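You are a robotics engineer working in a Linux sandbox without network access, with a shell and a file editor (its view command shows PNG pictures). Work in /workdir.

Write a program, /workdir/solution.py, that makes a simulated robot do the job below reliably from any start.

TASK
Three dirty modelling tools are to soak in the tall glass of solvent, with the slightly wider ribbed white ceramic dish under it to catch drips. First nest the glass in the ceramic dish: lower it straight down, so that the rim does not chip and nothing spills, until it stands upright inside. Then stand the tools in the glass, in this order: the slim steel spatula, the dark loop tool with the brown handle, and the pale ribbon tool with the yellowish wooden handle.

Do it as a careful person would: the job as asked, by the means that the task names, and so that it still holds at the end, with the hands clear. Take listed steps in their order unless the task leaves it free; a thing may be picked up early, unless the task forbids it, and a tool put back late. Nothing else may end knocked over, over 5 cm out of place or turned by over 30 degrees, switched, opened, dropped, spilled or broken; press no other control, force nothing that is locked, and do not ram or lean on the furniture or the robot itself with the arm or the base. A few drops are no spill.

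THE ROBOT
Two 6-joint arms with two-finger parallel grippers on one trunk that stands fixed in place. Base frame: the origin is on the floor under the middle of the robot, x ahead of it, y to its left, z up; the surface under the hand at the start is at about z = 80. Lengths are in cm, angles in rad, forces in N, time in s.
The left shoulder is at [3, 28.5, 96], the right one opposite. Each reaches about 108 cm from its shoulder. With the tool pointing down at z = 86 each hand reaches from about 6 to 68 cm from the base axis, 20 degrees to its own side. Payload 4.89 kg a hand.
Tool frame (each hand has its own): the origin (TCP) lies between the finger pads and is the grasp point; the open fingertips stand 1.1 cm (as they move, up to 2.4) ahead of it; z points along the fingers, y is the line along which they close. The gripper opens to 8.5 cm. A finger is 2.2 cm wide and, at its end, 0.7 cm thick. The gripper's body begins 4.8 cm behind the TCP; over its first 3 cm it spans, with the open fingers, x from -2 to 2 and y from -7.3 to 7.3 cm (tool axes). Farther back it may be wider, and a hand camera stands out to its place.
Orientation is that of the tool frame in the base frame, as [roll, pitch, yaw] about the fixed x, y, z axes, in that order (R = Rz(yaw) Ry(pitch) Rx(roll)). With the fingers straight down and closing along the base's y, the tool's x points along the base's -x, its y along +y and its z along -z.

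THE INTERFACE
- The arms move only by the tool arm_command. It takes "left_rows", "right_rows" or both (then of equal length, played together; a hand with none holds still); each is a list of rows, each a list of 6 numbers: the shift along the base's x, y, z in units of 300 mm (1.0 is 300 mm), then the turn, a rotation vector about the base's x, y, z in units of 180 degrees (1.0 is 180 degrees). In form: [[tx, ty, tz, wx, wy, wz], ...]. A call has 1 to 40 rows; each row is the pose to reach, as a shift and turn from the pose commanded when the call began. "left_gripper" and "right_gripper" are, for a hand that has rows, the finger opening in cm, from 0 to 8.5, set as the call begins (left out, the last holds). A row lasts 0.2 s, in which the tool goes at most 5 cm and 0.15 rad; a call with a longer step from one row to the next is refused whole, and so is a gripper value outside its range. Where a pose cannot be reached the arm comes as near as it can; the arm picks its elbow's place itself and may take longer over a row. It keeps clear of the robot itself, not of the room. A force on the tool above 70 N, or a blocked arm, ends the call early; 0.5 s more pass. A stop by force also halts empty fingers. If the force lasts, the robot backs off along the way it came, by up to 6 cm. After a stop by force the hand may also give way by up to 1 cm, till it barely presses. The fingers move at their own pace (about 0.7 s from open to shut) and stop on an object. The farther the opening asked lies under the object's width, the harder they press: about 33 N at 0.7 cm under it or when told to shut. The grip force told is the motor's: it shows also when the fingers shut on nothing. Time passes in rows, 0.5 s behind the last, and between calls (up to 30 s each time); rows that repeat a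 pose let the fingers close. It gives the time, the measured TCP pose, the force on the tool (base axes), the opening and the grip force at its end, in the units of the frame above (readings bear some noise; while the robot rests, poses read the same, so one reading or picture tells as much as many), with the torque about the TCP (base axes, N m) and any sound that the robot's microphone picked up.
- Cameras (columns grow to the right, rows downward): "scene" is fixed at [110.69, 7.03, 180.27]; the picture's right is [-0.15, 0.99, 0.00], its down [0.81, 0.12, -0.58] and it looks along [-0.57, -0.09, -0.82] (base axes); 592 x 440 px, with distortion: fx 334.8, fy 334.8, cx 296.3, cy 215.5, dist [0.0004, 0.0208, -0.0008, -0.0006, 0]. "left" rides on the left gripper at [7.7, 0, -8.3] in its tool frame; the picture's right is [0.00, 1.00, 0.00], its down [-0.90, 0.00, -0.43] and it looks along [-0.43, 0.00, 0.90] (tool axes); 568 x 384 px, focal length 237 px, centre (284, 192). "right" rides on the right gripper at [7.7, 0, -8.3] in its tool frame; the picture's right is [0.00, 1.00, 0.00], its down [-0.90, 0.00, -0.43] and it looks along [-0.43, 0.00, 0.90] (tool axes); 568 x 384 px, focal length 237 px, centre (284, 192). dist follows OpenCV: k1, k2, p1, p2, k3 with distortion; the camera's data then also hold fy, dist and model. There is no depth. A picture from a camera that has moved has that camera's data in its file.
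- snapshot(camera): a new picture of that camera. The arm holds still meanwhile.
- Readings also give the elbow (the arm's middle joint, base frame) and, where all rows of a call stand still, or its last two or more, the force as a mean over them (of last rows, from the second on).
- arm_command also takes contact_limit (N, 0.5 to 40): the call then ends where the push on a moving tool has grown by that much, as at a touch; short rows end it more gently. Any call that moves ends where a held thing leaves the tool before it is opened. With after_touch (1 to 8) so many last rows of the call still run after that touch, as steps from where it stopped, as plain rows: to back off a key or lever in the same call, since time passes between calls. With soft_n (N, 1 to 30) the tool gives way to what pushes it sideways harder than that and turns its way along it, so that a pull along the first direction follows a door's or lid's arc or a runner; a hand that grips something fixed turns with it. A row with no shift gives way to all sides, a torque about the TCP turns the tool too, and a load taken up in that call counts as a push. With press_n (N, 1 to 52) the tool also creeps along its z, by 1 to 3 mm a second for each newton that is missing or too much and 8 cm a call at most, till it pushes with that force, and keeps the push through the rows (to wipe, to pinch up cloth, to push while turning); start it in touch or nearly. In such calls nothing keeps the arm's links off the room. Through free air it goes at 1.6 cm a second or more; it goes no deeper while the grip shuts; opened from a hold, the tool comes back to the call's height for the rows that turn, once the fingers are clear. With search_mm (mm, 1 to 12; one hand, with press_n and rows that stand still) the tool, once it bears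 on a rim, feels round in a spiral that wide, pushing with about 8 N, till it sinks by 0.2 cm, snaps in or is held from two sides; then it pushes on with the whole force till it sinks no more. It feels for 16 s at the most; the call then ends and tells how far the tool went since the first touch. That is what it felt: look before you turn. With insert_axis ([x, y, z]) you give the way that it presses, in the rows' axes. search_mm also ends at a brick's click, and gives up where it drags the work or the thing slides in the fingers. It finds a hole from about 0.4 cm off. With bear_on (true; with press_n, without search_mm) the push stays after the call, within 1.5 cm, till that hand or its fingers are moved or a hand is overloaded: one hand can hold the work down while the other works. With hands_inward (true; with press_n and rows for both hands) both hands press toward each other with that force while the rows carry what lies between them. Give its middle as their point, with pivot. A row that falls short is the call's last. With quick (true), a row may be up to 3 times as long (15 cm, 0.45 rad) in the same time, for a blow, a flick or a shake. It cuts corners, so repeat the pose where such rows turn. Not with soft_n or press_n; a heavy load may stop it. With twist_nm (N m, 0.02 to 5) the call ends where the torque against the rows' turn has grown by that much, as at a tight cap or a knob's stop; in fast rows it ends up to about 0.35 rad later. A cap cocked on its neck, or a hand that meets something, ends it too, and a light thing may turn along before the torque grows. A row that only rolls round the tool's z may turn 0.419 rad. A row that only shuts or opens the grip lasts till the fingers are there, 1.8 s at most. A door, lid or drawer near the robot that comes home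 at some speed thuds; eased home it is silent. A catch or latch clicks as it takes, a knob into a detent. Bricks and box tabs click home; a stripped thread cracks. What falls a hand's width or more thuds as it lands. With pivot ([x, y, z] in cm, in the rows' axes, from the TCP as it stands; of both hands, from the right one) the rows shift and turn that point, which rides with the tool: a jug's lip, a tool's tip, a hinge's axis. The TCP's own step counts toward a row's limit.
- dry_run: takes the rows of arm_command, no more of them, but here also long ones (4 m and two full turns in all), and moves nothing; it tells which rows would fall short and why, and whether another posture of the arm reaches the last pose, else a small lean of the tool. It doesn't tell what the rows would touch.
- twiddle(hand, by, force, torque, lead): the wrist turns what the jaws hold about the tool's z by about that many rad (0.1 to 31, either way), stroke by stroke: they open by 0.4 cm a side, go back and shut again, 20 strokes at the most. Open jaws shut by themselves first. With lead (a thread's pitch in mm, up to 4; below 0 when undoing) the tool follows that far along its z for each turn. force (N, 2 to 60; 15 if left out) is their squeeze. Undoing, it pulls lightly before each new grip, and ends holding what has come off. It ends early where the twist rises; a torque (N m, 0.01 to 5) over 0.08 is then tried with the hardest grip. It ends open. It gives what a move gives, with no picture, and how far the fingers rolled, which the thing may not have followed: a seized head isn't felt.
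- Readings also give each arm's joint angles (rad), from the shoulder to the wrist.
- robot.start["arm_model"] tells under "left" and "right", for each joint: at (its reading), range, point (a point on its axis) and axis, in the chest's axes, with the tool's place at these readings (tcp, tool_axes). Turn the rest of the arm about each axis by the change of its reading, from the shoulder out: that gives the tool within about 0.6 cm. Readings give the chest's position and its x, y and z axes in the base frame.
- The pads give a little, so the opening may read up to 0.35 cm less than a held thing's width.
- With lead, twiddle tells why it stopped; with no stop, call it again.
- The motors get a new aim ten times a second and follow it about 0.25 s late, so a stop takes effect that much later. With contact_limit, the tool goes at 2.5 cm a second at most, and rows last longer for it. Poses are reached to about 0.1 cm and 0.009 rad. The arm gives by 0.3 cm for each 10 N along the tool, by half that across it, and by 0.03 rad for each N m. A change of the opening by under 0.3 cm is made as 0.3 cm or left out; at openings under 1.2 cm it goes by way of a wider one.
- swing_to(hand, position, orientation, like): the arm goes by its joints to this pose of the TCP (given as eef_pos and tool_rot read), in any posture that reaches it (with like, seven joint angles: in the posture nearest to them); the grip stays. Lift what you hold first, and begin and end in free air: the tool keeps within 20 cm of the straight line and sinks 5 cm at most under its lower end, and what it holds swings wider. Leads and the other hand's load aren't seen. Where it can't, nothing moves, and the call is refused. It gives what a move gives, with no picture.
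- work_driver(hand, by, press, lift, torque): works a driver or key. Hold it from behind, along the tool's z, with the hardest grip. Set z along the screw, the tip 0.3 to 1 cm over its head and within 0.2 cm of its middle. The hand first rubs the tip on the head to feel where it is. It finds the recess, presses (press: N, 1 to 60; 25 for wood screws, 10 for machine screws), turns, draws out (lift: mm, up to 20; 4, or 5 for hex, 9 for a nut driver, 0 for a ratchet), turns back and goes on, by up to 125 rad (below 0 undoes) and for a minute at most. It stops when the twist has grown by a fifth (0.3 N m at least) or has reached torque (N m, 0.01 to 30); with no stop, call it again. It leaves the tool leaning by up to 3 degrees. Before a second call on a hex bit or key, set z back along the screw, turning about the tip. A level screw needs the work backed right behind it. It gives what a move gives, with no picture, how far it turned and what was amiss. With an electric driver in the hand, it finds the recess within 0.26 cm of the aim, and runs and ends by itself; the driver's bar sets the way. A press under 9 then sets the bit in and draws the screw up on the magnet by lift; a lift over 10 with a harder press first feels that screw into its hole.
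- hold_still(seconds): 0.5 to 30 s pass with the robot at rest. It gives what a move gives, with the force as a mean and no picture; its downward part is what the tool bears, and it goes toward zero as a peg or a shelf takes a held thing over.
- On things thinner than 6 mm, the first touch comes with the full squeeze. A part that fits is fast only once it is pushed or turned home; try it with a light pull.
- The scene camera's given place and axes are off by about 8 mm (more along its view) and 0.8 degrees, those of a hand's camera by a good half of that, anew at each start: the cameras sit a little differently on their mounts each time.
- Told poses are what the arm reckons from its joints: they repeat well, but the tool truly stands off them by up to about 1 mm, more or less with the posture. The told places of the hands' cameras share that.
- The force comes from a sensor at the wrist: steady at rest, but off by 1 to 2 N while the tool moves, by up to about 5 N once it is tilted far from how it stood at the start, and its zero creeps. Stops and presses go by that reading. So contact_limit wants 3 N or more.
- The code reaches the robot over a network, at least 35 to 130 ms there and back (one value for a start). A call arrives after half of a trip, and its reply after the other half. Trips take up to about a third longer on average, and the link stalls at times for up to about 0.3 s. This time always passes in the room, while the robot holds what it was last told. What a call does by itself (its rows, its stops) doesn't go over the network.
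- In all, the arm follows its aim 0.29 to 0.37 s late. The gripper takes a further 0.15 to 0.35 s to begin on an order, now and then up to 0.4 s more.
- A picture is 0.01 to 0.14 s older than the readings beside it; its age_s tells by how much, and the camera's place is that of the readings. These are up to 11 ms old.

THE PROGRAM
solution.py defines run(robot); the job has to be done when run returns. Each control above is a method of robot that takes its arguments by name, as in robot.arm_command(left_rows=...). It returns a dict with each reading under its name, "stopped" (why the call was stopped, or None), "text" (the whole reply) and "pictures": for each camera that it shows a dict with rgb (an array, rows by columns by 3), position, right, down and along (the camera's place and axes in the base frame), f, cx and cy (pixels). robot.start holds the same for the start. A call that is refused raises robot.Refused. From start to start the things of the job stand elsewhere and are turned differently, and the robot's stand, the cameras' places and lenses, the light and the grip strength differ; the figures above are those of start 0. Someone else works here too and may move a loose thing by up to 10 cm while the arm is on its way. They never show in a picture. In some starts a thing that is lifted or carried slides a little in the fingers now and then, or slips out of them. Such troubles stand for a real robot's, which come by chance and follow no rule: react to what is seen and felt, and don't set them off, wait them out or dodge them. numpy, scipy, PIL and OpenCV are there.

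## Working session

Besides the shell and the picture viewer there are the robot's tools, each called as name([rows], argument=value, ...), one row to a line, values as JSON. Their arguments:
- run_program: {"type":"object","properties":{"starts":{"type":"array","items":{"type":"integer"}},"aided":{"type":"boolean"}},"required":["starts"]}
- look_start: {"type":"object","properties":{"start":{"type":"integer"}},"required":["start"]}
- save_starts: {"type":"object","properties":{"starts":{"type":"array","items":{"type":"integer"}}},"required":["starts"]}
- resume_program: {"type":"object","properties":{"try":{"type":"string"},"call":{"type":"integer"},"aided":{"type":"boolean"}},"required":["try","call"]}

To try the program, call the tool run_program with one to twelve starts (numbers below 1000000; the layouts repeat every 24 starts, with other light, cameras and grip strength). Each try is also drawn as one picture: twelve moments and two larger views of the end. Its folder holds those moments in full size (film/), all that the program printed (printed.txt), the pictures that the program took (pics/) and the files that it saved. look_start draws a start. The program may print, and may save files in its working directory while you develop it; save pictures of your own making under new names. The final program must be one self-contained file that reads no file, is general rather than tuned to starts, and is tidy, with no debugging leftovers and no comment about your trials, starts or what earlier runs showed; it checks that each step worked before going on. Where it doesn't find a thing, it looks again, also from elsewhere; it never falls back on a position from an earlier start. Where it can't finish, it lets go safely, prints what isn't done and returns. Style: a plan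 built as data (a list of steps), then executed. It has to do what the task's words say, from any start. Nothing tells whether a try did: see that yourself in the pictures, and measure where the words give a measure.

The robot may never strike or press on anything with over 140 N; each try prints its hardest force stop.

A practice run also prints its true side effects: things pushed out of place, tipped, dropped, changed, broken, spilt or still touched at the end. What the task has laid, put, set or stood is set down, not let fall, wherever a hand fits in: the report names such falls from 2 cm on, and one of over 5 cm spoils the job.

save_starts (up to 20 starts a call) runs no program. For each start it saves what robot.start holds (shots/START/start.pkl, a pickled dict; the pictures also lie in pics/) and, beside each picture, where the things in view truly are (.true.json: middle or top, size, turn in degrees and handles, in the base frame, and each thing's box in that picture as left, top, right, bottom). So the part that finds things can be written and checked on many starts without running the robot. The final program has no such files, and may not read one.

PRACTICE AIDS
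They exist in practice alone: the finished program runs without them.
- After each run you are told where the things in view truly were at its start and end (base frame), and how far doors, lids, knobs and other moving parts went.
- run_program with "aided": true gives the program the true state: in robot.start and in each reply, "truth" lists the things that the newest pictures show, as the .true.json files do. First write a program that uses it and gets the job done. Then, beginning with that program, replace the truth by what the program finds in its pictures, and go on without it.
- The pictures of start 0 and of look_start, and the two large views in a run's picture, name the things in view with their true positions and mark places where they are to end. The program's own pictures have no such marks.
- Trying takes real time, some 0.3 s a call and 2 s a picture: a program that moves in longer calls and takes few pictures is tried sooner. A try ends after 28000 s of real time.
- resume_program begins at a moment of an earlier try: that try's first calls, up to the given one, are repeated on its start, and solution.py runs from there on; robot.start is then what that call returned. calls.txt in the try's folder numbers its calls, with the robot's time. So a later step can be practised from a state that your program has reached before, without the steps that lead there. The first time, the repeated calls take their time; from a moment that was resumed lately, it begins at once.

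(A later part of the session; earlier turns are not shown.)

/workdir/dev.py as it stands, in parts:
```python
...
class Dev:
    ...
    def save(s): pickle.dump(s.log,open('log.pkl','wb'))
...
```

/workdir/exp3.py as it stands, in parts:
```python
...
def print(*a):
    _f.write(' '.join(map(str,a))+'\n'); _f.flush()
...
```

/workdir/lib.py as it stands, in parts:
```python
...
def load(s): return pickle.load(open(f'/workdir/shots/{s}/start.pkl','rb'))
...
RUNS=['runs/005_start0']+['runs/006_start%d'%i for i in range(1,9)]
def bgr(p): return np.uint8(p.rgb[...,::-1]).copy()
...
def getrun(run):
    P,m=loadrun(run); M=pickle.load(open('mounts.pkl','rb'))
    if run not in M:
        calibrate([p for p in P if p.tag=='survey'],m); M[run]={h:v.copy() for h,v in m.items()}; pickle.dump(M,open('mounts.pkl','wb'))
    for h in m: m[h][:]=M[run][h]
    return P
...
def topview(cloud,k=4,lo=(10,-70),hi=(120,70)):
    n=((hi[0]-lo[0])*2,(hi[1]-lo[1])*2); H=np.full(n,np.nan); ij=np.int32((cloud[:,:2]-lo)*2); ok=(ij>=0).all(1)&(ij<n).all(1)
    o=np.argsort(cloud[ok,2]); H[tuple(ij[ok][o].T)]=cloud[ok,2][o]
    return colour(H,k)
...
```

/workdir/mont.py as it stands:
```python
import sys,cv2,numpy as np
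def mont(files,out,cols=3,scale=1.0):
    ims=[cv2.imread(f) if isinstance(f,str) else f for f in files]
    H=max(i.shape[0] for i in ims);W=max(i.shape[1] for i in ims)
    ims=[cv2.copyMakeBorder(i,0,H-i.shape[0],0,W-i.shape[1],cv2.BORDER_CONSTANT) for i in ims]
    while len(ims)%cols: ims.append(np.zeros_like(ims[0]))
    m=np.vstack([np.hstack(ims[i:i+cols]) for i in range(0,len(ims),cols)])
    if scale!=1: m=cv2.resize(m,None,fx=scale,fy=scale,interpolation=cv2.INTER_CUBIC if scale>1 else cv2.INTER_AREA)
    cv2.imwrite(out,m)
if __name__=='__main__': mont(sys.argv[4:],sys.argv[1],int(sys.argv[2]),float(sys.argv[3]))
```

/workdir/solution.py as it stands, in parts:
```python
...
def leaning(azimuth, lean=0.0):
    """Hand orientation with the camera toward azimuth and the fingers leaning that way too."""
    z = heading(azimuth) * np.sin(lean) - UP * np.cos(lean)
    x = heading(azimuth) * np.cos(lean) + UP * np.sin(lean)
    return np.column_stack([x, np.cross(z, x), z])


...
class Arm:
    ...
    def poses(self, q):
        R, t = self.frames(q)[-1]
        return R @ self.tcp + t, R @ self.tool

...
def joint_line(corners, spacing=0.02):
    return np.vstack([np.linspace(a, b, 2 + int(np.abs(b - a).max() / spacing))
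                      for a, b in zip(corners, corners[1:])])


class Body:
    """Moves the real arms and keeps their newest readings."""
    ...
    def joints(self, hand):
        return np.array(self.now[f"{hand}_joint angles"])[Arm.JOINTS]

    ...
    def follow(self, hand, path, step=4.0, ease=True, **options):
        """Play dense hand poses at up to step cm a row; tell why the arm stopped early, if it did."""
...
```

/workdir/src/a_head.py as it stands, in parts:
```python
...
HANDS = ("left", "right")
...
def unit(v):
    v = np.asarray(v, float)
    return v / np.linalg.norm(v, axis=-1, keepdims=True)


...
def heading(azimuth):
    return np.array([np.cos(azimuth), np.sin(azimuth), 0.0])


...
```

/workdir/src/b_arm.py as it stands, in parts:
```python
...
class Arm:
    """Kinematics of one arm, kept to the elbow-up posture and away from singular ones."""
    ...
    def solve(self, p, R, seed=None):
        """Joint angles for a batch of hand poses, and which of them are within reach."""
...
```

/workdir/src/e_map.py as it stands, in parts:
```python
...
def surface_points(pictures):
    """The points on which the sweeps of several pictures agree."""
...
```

View /workdir/v/a.png

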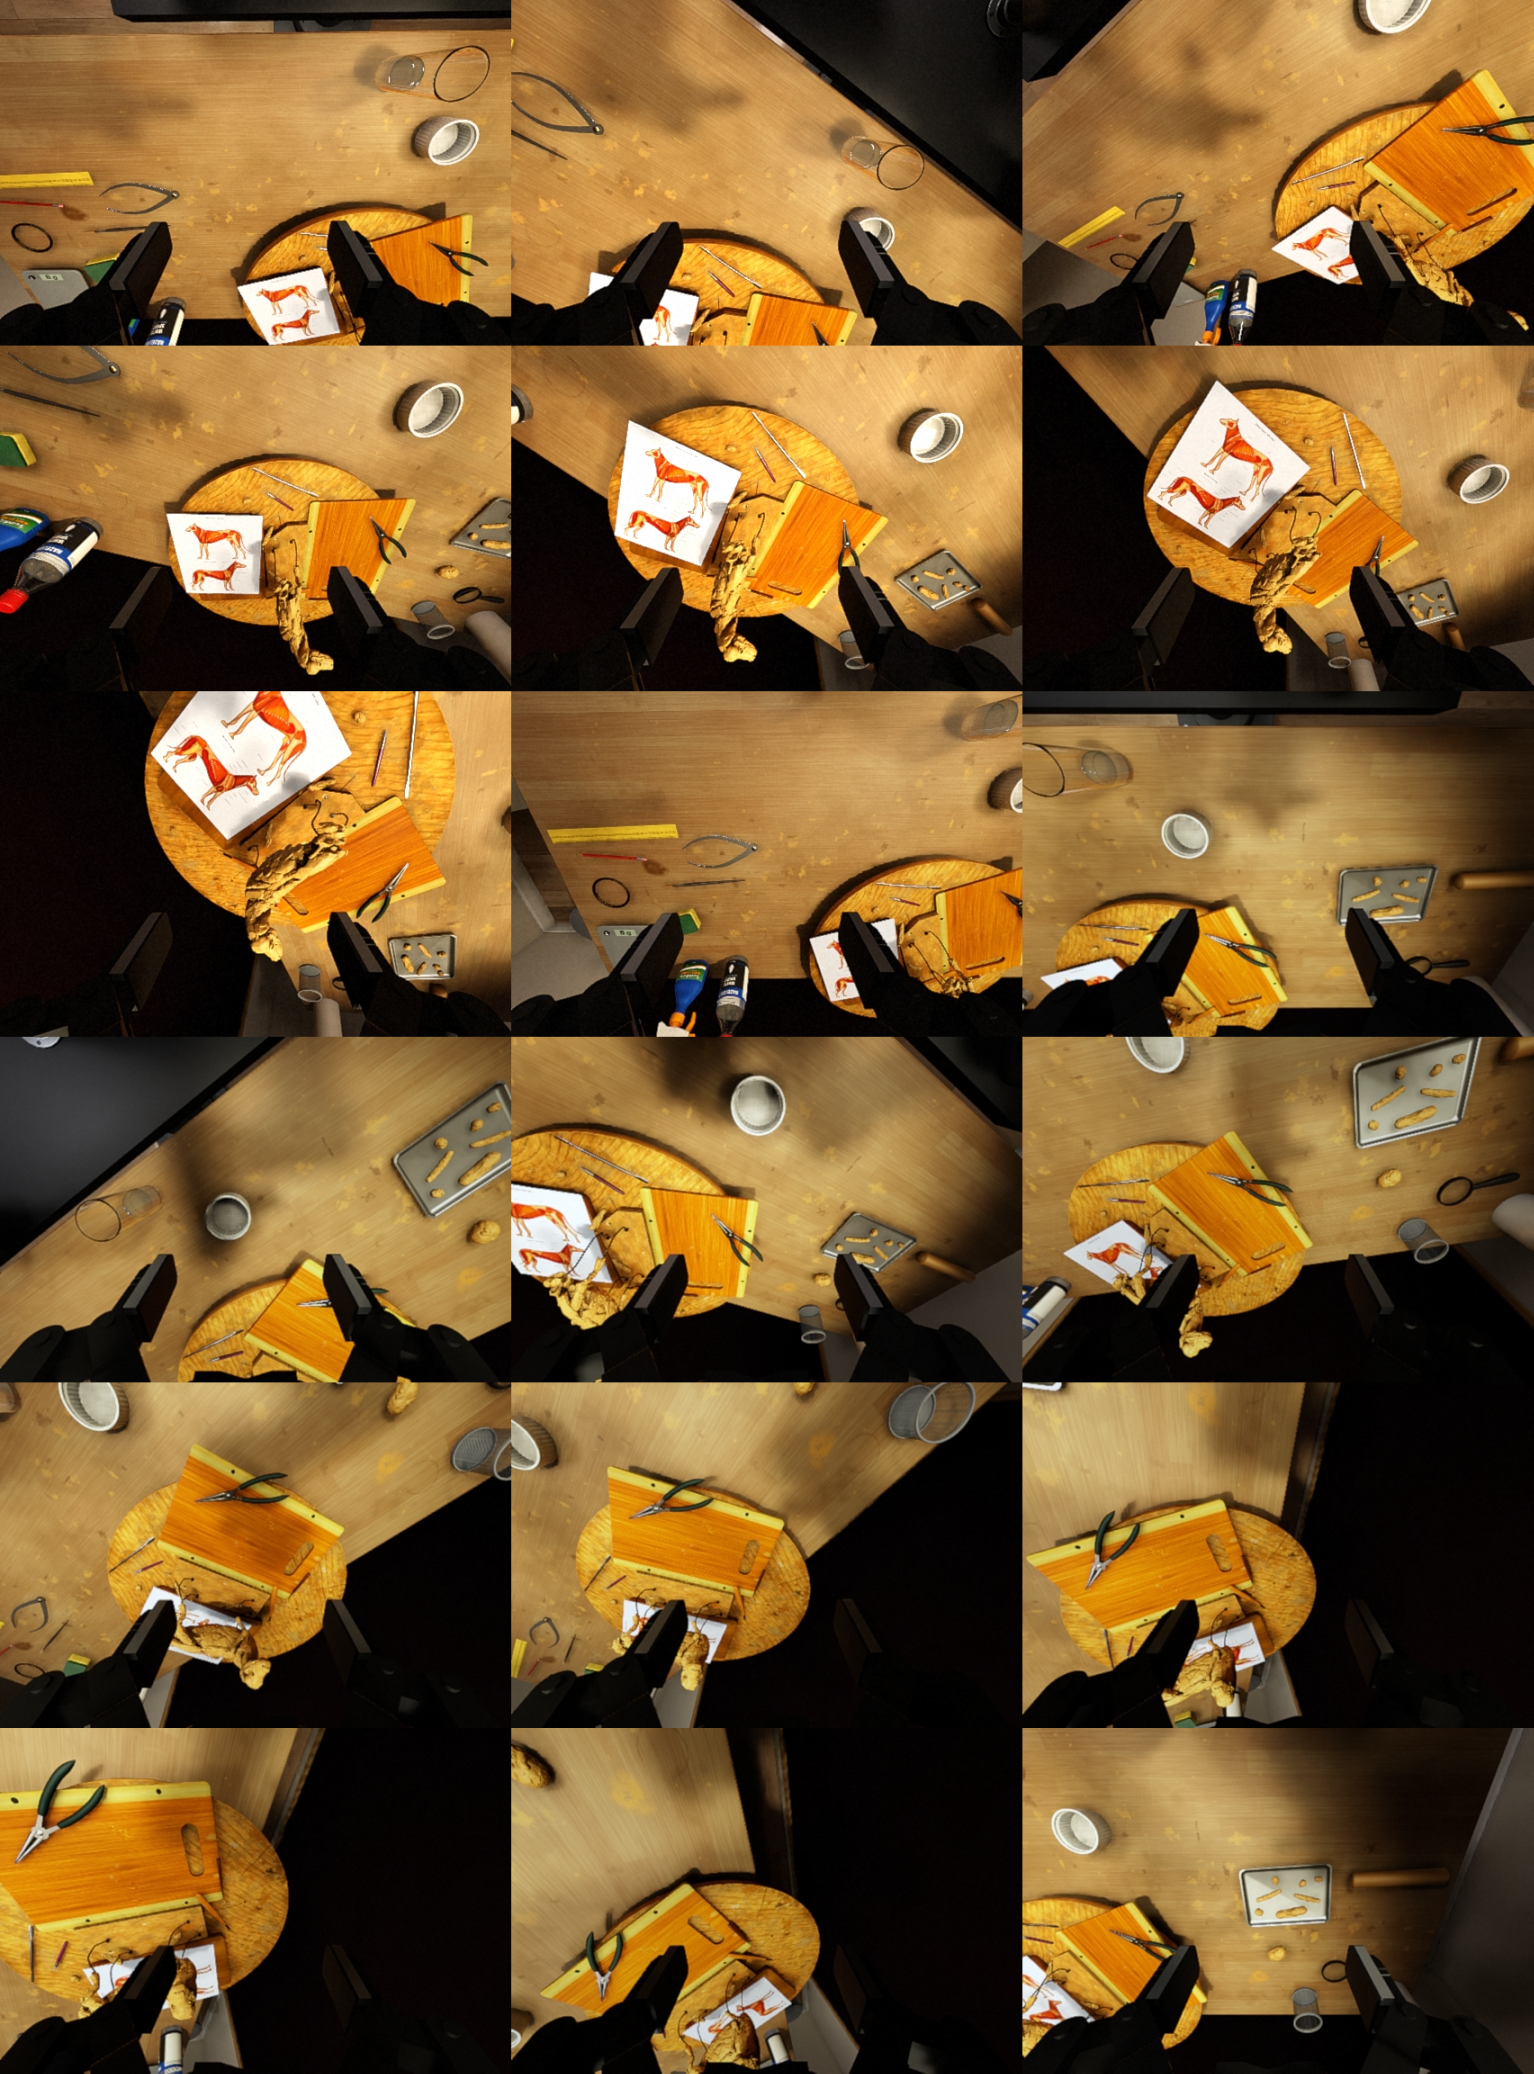

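```bash
cd /workdir; cat > t6.py <<'E'
from lib import *
P=getrun(RUNS[0])
S=[p for p in P if p.tag.split()[-1] in('far','mid','near','lifted')]
mont([bgr(p) for p in S],'v/a.png',4,0.85)
S=[p for p in P if p.tag.split()[-1] in('above','watch','in','out')]
mont([bgr(p) for p in S],'v/b.png',5,0.7)
E
python t6.py
```

```text
(no output)
```

View /workdir/v/a.png

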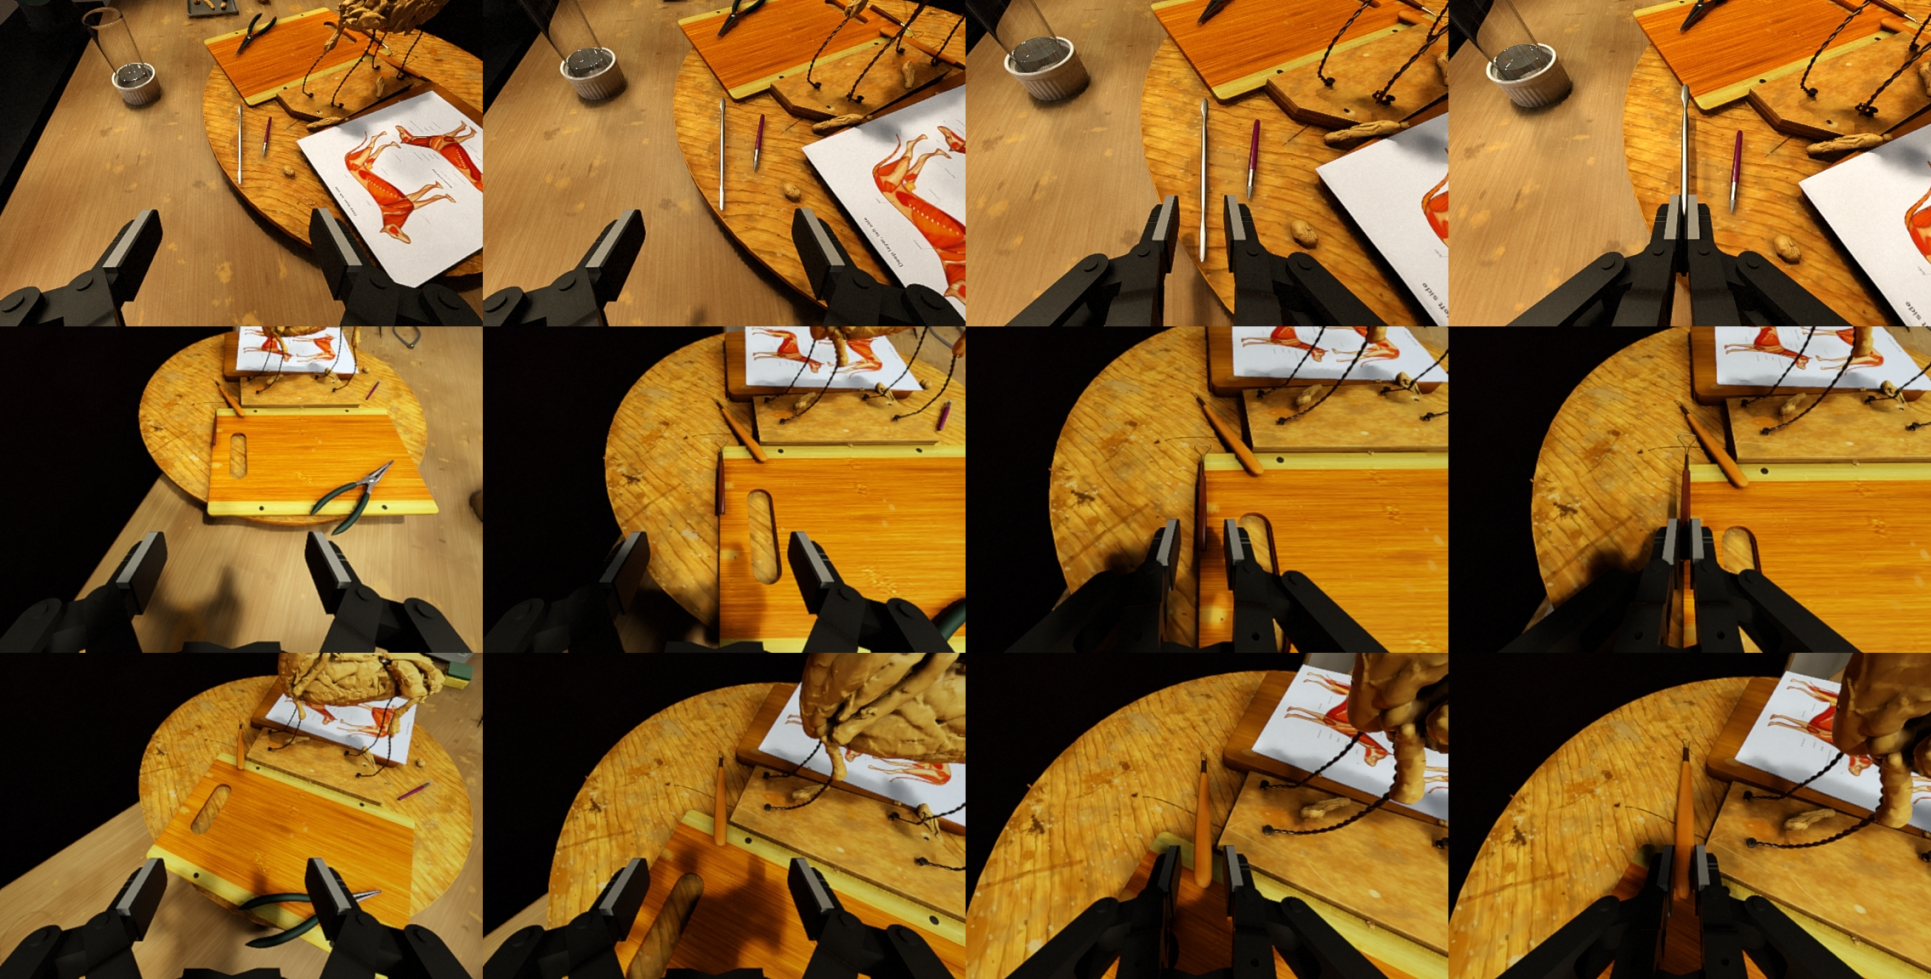

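View /workdir/v/b.png

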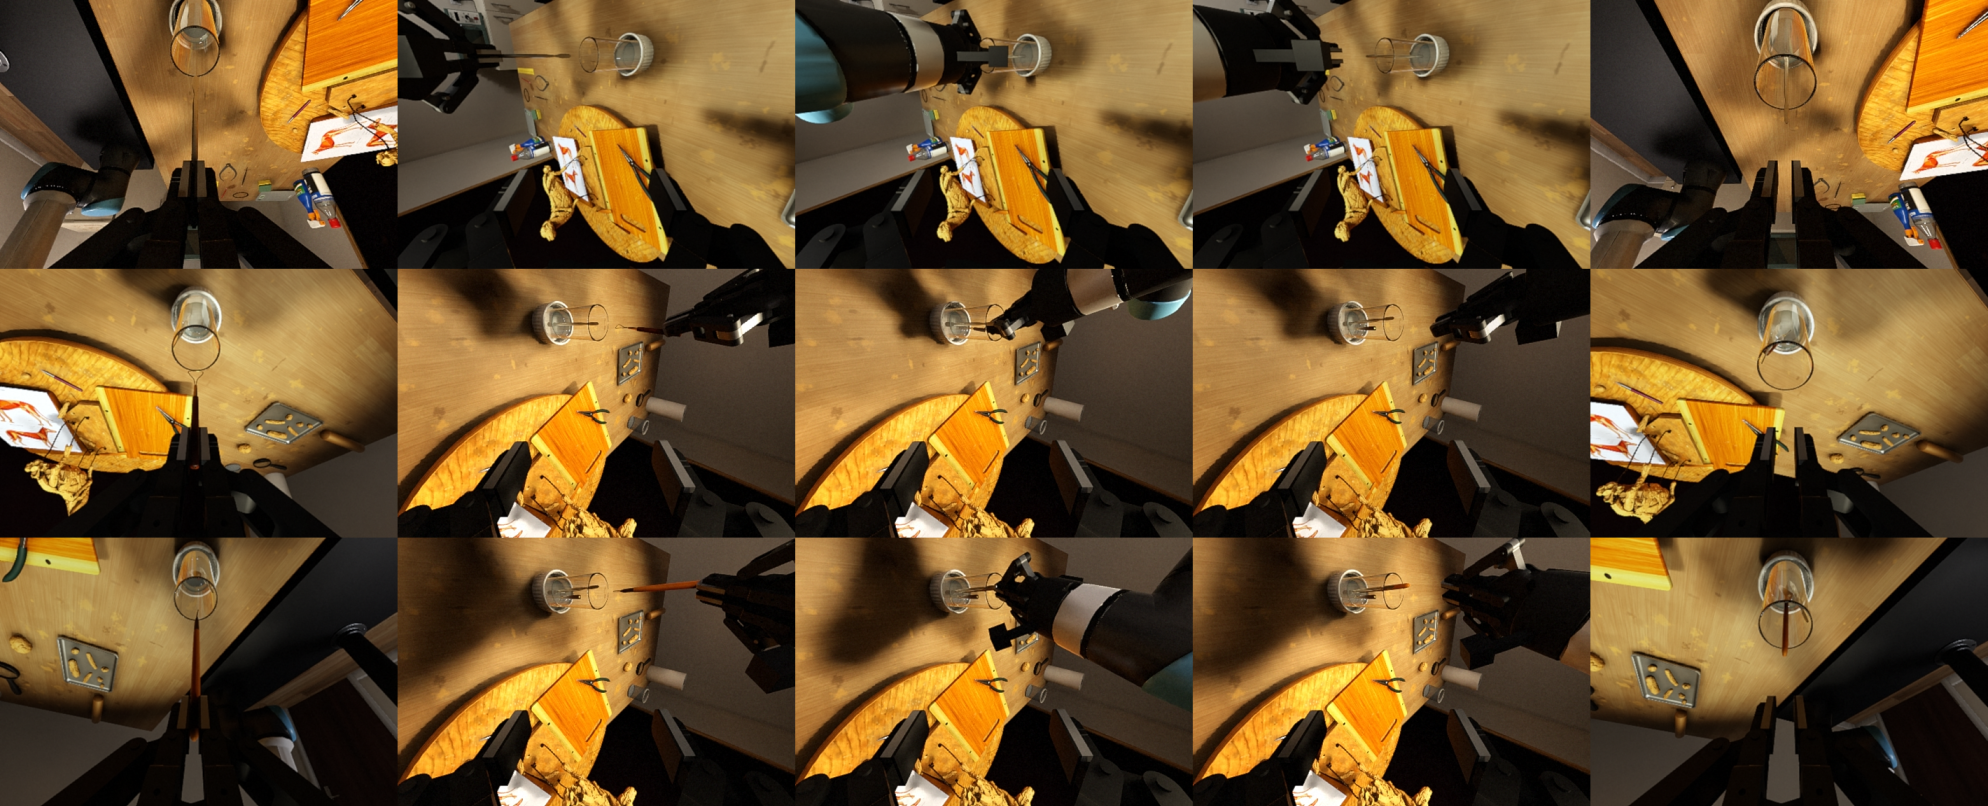

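```bash
cd /workdir; cat > t6.py <<'E'
from lib import *
st=load(0); arms={h:Arm(st,h) for h in HANDS}
def aimed(z,az):
    z=unit(z); x=heading(az); x=unit(x-z*(x@z)); return np.column_stack([x,np.cross(z,x),z])
PASSES=[('right',(32,-46,116),(34,-8,116),4,180,(0,0)),
('right',(46,-14,119),(46,-40,119),3,130,(.1,0)),
('right',(56,-30,120),(80,-30,120),5,75,(.25,.25)),
('right',(72,-12,122),(60,-12,122),3,50,(.35,.1)),
('left',(32,46,116),(34,8,116),4,180,(0,0)),
('left',(46,14,119),(50,44,119),3,230,(.1,0)),
('left',(58,40,120),(88,40,120),6,-75,(.25,-.25)),
('left',(84,24,121),(64,24,121),4,-55,(.4,-.2)),
]
for h,a,b,n,az,d in PASSES:
    p=np.linspace(a,b,n); R=aimed([*d,-1],np.radians(az)); q,ok=arms[h].solve(p,np.tile(R,(n,1,1))); print(h,ok,q[0],q[-1])
sc=st['pictures']['scene']; 
def ground(px,z):
    r=np.array(sc['right'])*(px[0]-sc['cx'])/sc['f']+np.array(sc['down'])*(px[1]-sc['cy'])/sc['f']+np.array(sc['along']); o=np.array(sc['position']); return o+r*(z-o[2])/r[2]
print(ground((322,128),80),ground((190,122),80),ground((450,210),80),ground((445,160),80))
E
python t6.py
```

```text
right [ True  True  True  True] [-0.69 -0.64  1.95  1.31  1.57 -0.69] [ 0.57 -0.17  1.68  1.51  1.57  0.57]
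right [ True  True  True] [ 0.35 -0.1   1.57  1.57  1.61  1.22] [-0.31 -0.32  1.74  1.52  1.54  0.57]
right [ True  True  True  True  True] [-0.16 -0.15  1.65  1.7   1.3   1.67] [-0.1   0.46  0.94  1.62  1.31  1.73]
right [ True  True  True] [0.24 0.35 1.08 1.78 1.56 2.48] [0.29 0.08 1.41 1.84 1.57 2.53]
left [ True  True  True  True] [-0.69 -0.64  1.95  1.31  1.57 -0.69] [ 0.57 -0.17  1.68  1.51  1.57  0.57]
left [ True  True  True] [ 0.35 -0.1   1.57  1.57  1.6   1.22] [-0.38 -0.22  1.67  1.54  1.53  0.5 ]
left [ True  True  True  True  True  True] [-0.37 -0.11  1.6   1.63  1.26  1.46] [-0.23  0.74  0.48  1.4   1.28  1.61]
left [ True  True  True  True] [0.   0.52 0.88 1.78 1.39 2.18] [0.   0.02 1.53 1.93 1.39 2.18]
[-8.3  0.3 80. ] [ -3.18 -59.62  80.  ] [29.76 52.14 80.  ] [ 3.69 52.87 80.  ]
```

```bash
cd /workdir; cat > exp5.py <<'E'
import pickle
def aimed(z,az):
    z=unit(z); x=heading(az); x=unit(x-z*(x@z)); return np.column_stack([x,np.cross(z,x),z])
PASSES={'right':[((34,-8,116),(32,-46,116),4,180,(0,0)),
((46,-40,119),(46,-14,119),3,130,(.1,0)),
((60,-12,122),(72,-12,122),3,50,(.35,.1)),
((80,-30,120),(56,-30,120),5,75,(.25,.25))],
'left':[((32,46,116),(34,8,116),4,180,(0,0)),
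((46,14,119),(50,44,119),3,230,(.1,0)),
((58,40,120),(88,40,120),6,-75,(.25,-.25)),
((84,24,121),(64,24,121),4,-55,(.4,-.2))]}
def run(robot):
    B=Body(robot); log=[]
    def snap(c,tag):
        x=robot.snapshot(camera=c); log.append(dict(tag=tag,cam=c,pic=x['pictures'][c],now={k:v for k,v in B.now.items() if k not in('pictures','arm_model','text','truth')},truth=x.get('truth')))
    def go(h,p,R,step=4):
        q,ok=B.arms[h].solve(np.array(p,float),R)
        s=B.follow(h,B.arms[h].poses(joint_line([B.joints(h),q[0]])),step)
        if s: print(s)
    go('left',(40,48,122),leaning(np.pi))
    for h in ('right','left'):
        for a,b,n,az,d in PASSES[h]:
            for p in np.linspace(a,b,n):
                go(h,p,aimed([*d,-1],np.radians(az))); snap(h,'survey')
        go(h,(40,48 if h=='left' else -48,122),leaning(np.pi))
    pickle.dump(log,open('log.pkl','wb'))
E
cat src/*.py exp5.py > solution.py
```

```text
(no output)
```

run_program(starts=[0,1,2,3,9,10], aided=true)

```text
start 0: the program ran to its end; ended at 73 s after 67 calls; force stops 0; side effects: none; picture: runs/010_start0/film.png
truly, at the start (base frame, cm): tall glass middle [25.8, -6.1, 87.5], turned 126.0 degrees; spirit dish middle [38.0, 6.3, 82.3], turned -149.0 degrees; steel spatula middle [59.5, -13.8, 85.8], turned -95.0 degrees; dark loop tool middle [92.4, 9.7, 86.8], turned -69.0 degrees; pale ribbon tool middle [93.6, 1.0, 86.4], turned -43.0 degrees; long-nosed pliers middle [64.3, 15.8, 87.1], turned -121.0 degrees; pliers arm middle [67.5, 16.7, 87.1], turned to 0.0 degrees (shut 0.0, open 32.0); clay nugget middle [66.2, -20.5, 86.0]; purple clay shaper middle [64.0, -13.6, 85.8], turned -107.0 degrees; bamboo board middle [73.8, 10.2, 86.0], turned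 -69.0 degrees; clay twist middle [73.5, -12.8, 87.2]; clay dog model middle [79.6, -4.3, 97.8], turned -67.0 degrees
truly, at the end (base frame, cm): tall glass middle [25.8, -6.1, 87.5], turned 126.0 degrees; spirit dish middle [38.0, 6.3, 82.3], turned -149.0 degrees; steel spatula middle [59.5, -13.8, 85.8], turned -95.0 degrees; dark loop tool middle [92.4, 9.7, 86.8], turned -69.0 degrees; pale ribbon tool middle [93.6, 1.0, 86.4], turned -43.0 degrees; clay pellet middle [49.9, 47.7, 81.2]; clay pellet middle [50.7, 54.4, 81.1]; clay pellet middle [49.6, 58.2, 81.0]; clay coil middle [54.2, 45.8, 81.0]; calipers leg middle [50.0, -57.0, 80.4], turned to 0.0 degrees (shut -10.0, open 70.0); aluminium tray middle [54.5, 50.5, 80.6], turned -86.0 degrees; clay coil middle [54.8, 55.7, 80.9]; thick clay roll middle [58.6, 52.0, 81.4]; calipers middle [54.0, -59.2, 80.4], turned -84.0 degrees
truly, parts that move: pliers arm turns from 0 (shut) to 32 (open) degrees: 0 at the start, 0 to 0 on the way, 0 at the end; calipers leg turns from -10 (shut) to 70 (open) degrees: 0 at the start, 0 to 0 on the way, 0 at the end; plywood turntable turns from 0 (shut) to 360 (open) degrees: 0 at the start, 0 to 0 on the way, 0 at the end

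start 1: the program ran to its end; ended at 76 s after 67 calls; force stops 0; side effects: none; picture: runs/010_start1/film.png
truly, at the start (base frame, cm): tall glass middle [29.1, -20.2, 87.5], turned -176.0 degrees; spirit dish middle [27.1, 18.5, 82.3], turned 143.0 degrees; steel spatula middle [59.5, -8.8, 85.8], turned -95.0 degrees; dark loop tool middle [92.4, 14.7, 86.8], turned -69.0 degrees; pale ribbon tool middle [93.6, 6.0, 86.4], turned -43.0 degrees; long-nosed pliers middle [64.3, 20.8, 87.1], turned -121.0 degrees; pliers arm middle [67.6, 21.7, 87.1], turned to 0.0 degrees (shut 0.0, open 32.0); bamboo board middle [73.8, 15.2, 86.0], turned -69.0 degrees
truly, at the end (base frame, cm): tall glass middle [29.1, -20.2, 87.5], turned -176.0 degrees; spirit dish middle [27.1, 18.5, 82.3], turned 143.0 degrees; steel spatula middle [59.5, -8.8, 85.8], turned -95.0 degrees; dark loop tool middle [92.4, 14.7, 86.8], turned -69.0 degrees; pale ribbon tool middle [93.6, 6.0, 86.4], turned -43.0 degrees; clay pellet middle [49.9, 52.7, 81.2]; calipers leg middle [50.0, -52.0, 80.4], turned to 0.0 degrees (shut -10.0, open 70.0); clay coil middle [54.2, 50.8, 81.0]; clay pellet middle [50.7, 59.4, 81.1]; calipers middle [54.0, -54.2, 80.4], turned -84.0 degrees; clay pellet middle [49.6, 63.2, 81.0]; aluminium tray middle [54.5, 55.5, 80.6], turned -86.0 degrees; clay pellet middle [58.7, 48.2, 81.2]
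truly, parts that move: pliers arm turns from 0 (shut) to 32 (open) degrees: 0 at the start, 0 to 0 on the way, 0 at the end; calipers leg turns from -10 (shut) to 70 (open) degrees: 0 at the start, 0 to 0 on the way, 0 at the end; plywood turntable turns from 0 (shut) to 360 (open) degrees: 0 at the start, 0 to 0 on the way, 0 at the end; bench cleaner bottle trigger turns from 0 (shut) to 20 (open) degrees: -0 at the start, -0 to -0 on the way, -0 at the end

start 2: the program ran to its end; ended at 77 s after 67 calls; force stops 0; side effects: none; picture: runs/010_start2/film.png
truly, at the start (base frame, cm): tall glass middle [40.9, -9.6, 87.5], turned -31.0 degrees; spirit dish middle [28.2, -19.2, 82.3], turned 87.0 degrees; steel spatula middle [59.5, -13.8, 85.8], turned -95.0 degrees; dark loop tool middle [92.4, 9.7, 86.8], turned -69.0 degrees; pale ribbon tool middle [93.6, 1.0, 86.4], turned -43.0 degrees; clay nugget middle [66.2, -20.5, 86.0]; lid middle [92.0, -58.0, 103.5], turned -75.0 degrees; calipers middle [54.0, -59.2, 80.4], turned -84.0 degrees; purple clay shaper middle [64.0, -13.6, 85.8], turned -107.0 degrees; size list middle [84.7, -22.0, 87.3], its own corners [[68.1, -16.1, 87.4], [74.8, -36.6, 87.3], [101.3, -27.9, 87.1], [94.6, -7.4, 87.3]], 100% lying open; muscle chart middle [84.9, -22.0, 87.4], its own corners [[68.2, -16.1, 87.4], [75.0, -36.6, 87.4], [101.5, -27.9, 87.2], [94.7, -7.3, 87.4]], 100% lying open; clay twist middle [73.5, -12.8, 87.2]; calipers leg middle [50.0, -57.0, 80.4], turned to 0.0 degrees (shut -10.0, open 70.0); white spirit bottle middle [92.0, -58.0, 92.1], turned -75.0 degrees; brown wooden board middle [86.5, -19.4, 86.4], turned -67.0 degrees; art brush middle [61.5, -65.0, 80.5], turned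 -86.0 degrees
truly, at the end (base frame, cm): tall glass middle [40.9, -9.6, 87.5], turned -31.0 degrees; spirit dish middle [28.2, -19.2, 82.3], turned 87.0 degrees; steel spatula middle [59.5, -13.8, 85.8], turned -95.0 degrees; dark loop tool middle [92.4, 9.7, 86.8], turned -69.0 degrees; pale ribbon tool middle [93.6, 1.0, 86.4], turned -43.0 degrees; clay pellet middle [49.9, 47.7, 81.2]; clay pellet middle [50.7, 54.4, 81.1]; clay pellet middle [49.6, 58.2, 81.0]; clay coil middle [54.2, 45.8, 81.0]; calipers leg middle [50.0, -57.0, 80.4], turned to 0.0 degrees (shut -10.0, open 70.0); aluminium tray middle [54.5, 50.5, 80.6], turned -86.0 degrees; clay coil middle [54.8, 55.7, 80.9]; thick clay roll middle [58.6, 52.0, 81.4]; calipers middle [54.0, -59.2, 80.4], turned -84.0 degrees
truly, parts that move: calipers leg turns from -10 (shut) to 70 (open) degrees: 0 at the start, 0 to 0 on the way, 0 at the end; plywood turntable turns from 0 (shut) to 360 (open) degrees: 0 at the start, 0 to 0 on the way, 0 at the end; pliers arm turns from 0 (shut) to 32 (open) degrees: 0 at the start, 0 to 0 on the way, 0 at the end

start 3: the program ran to its end; ended at 76 s after 67 calls; force stops 0; side effects: none; picture: runs/010_start3/film.png
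truly, at the start (base frame, cm): tall glass middle [27.4, -32.5, 87.5], turned -98.0 degrees; spirit dish middle [26.4, 11.7, 82.3], turned 59.0 degrees; steel spatula middle [59.5, -8.8, 85.8], turned -95.0 degrees; dark loop tool middle [92.4, 14.7, 86.8], turned -69.0 degrees; pale ribbon tool middle [93.6, 6.0, 86.4], turned -43.0 degrees; clay nugget middle [66.2, -15.5, 86.0]; purple clay shaper middle [64.0, -8.6, 85.8], turned -107.0 degrees; calipers leg middle [50.0, -52.0, 80.4], turned to 0.0 degrees (shut -10.0, open 70.0); calipers middle [54.0, -54.2, 80.4], turned -84.0 degrees
truly, at the end (base frame, cm): tall glass middle [27.4, -32.5, 87.5], turned -98.0 degrees; spirit dish middle [26.4, 11.7, 82.3], turned 59.0 degrees; steel spatula middle [59.5, -8.8, 85.8], turned -95.0 degrees; dark loop tool middle [92.4, 14.7, 86.8], turned -69.0 degrees; pale ribbon tool middle [93.6, 6.0, 86.4], turned -43.0 degrees; clay pellet middle [49.9, 52.7, 81.2]; calipers leg middle [50.0, -52.0, 80.4], turned to 0.0 degrees (shut -10.0, open 70.0); clay coil middle [54.2, 50.8, 81.0]; clay pellet middle [50.7, 59.4, 81.1]; calipers middle [54.0, -54.2, 80.4], turned -84.0 degrees; clay pellet middle [49.6, 63.2, 81.0]; aluminium tray middle [54.5, 55.5, 80.6], turned -86.0 degrees; clay pellet middle [58.7, 48.2, 81.2]
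truly, parts that move: calipers leg turns from -10 (shut) to 70 (open) degrees: 0 at the start, 0 to 0 on the way, 0 at the end; plywood turntable turns from 0 (shut) to 360 (open) degrees: 0 at the start, 0 to 0 on the way, 0 at the end; bench cleaner bottle trigger turns from 0 (shut) to 20 (open) degrees: -0 at the start, -0 to -0 on the way, -0 at the end; pliers arm turns from 0 (shut) to 32 (open) degrees: 0 at the start, 0 to 0 on the way, 0 at the end

start 9: the program ran to its end; ended at 77 s after 67 calls; force stops 0; side effects: none; picture: runs/010_start9/film.png
truly, at the start (base frame, cm): tall glass middle [40.1, -35.8, 87.5], turned -55.0 degrees; spirit dish middle [34.6, -1.8, 82.3], turned 138.0 degrees; steel spatula middle [59.5, -13.8, 85.8], turned -95.0 degrees; dark loop tool middle [92.4, 9.8, 86.8], turned -69.0 degrees; pale ribbon tool middle [93.6, 1.0, 86.4], turned -43.0 degrees; long-nosed pliers middle [64.3, 15.8, 87.1], turned -121.0 degrees; pliers arm middle [67.5, 16.7, 87.1], turned to 0.0 degrees (shut 0.0, open 32.0); bamboo board middle [73.8, 10.2, 86.0], turned -69.0 degrees; purple clay shaper middle [64.0, -13.6, 85.8], turned -107.0 degrees; clay dog model middle [79.6, -4.3, 97.8], turned -67.0 degrees; clay nugget middle [66.2, -20.5, 86.0]
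truly, at the end (base frame, cm): tall glass middle [40.1, -35.8, 87.5], turned -55.0 degrees; spirit dish middle [34.6, -1.8, 82.3], turned 138.0 degrees; steel spatula middle [59.5, -13.8, 85.8], turned -95.0 degrees; dark loop tool middle [92.4, 9.8, 86.8], turned -69.0 degrees; pale ribbon tool middle [93.6, 1.0, 86.4], turned -43.0 degrees; clay pellet middle [49.9, 47.7, 81.2]; clay pellet middle [50.7, 54.4, 81.1]; clay pellet middle [49.6, 58.2, 81.0]; clay coil middle [54.2, 45.8, 81.0]; calipers leg middle [50.0, -57.0, 80.4], turned to 0.0 degrees (shut -10.0, open 70.0); aluminium tray middle [54.5, 50.5, 80.6], turned -86.0 degrees; clay coil middle [54.7, 55.7, 80.9]; calipers middle [54.1, -59.2, 80.4], turned -84.0 degrees; thick clay roll middle [58.6, 52.0, 81.4]
truly, parts that move: pliers arm turns from 0 (shut) to 32 (open) degrees: 0 at the start, 0 to 0 on the way, 0 at the end; calipers leg turns from -10 (shut) to 70 (open) degrees: 0 at the start, 0 to 0 on the way, 0 at the end; plywood turntable turns from 0 (shut) to 360 (open) degrees: 0 at the start, 0 to 0 on the way, 0 at the end

start 10: the program ran to its end; ended at 78 s after 67 calls; force stops 0; side effects: none; picture: runs/010_start10/film.png
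truly, at the start (base frame, cm): tall glass middle [41.8, -26.1, 87.5], turned 20.0 degrees; spirit dish middle [28.7, 16.6, 82.3], turned 51.0 degrees; steel spatula middle [59.5, -8.8, 85.8], turned -95.0 degrees; dark loop tool middle [92.4, 14.7, 86.8], turned -69.0 degrees; pale ribbon tool middle [93.6, 6.0, 86.4], turned -43.0 degrees; long-nosed pliers middle [64.3, 20.8, 87.1], turned -121.0 degrees; pliers arm middle [67.6, 21.7, 87.1], turned to 0.0 degrees (shut 0.0, open 32.0); bamboo board middle [73.8, 15.2, 86.0], turned -69.0 degrees; clay dog model middle [79.6, 0.7, 97.8], turned -67.0 degrees
truly, at the end (base frame, cm): tall glass middle [41.8, -26.1, 87.5], turned 20.0 degrees; spirit dish middle [28.7, 16.6, 82.3], turned 51.0 degrees; steel spatula middle [59.5, -8.8, 85.8], turned -95.0 degrees; dark loop tool middle [92.4, 14.7, 86.8], turned -69.0 degrees; pale ribbon tool middle [93.6, 6.0, 86.4], turned -43.0 degrees; clay pellet middle [49.9, 52.7, 81.2]; calipers leg middle [50.0, -52.0, 80.4], turned to 0.0 degrees (shut -10.0, open 70.0); clay coil middle [54.2, 50.8, 81.0]; clay pellet middle [50.7, 59.4, 81.1]; calipers middle [54.0, -54.2, 80.4], turned -84.0 degrees; clay pellet middle [49.6, 63.2, 81.0]; aluminium tray middle [54.5, 55.5, 80.6], turned -86.0 degrees; clay pellet middle [58.7, 48.2, 81.2]
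truly, parts that move: pliers arm turns from 0 (shut) to 32 (open) degrees: 0 at the start, 0 to 0 on the way, 0 at the end; calipers leg turns from -10 (shut) to 70 (open) degrees: 0 at the start, 0 to 0 on the way, 0 at the end; plywood turntable turns from 0 (shut) to 360 (open) degrees: 0 at the start, 0 to 0 on the way, 0 at the end; bench cleaner bottle trigger turns from 0 (shut) to 20 (open) degrees: -0 at the start, -0 to -0 on the way, -0 at the end
```

```bash
cd /workdir; cat >> lib.py <<'E'
SURV=['runs/010_start%d'%i for i in (0,1,2,3,9,10)]
import os
def getcloud(run,P):
    f=run+'/cloud.npy'
    if not os.path.exists(f): np.save(f,surface_points([p for p in P if p.tag=='survey']))
    return np.load(f)
E
cat > t6.py <<'E'
from lib import *
import time
ims=[]
for run in SURV:
    t=time.time(); P=getrun(run); t1=time.time(); c=getcloud(run,P); print(run,len(c),t1-t,time.time()-t1)
    ims.append(topview(c,4))
mont(ims,'v/a.png',3)
mont([bgr(p) for p in P],'v/b.png',6,0.55)
E
python t6.py
```

```text
runs/010_start0 613435 13.73318600654602 16.29142427444458
runs/010_start1 554488 11.825082063674927 15.892192125320435
runs/010_start2 643036 11.397259712219238 15.709176063537598
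runs/010_start3 586109 11.928640127182007 15.551787376403809
runs/010_start9 647022 10.050731658935547 15.509854555130005
runs/010_start10 636280 9.746671676635742 15.048696756362915
```

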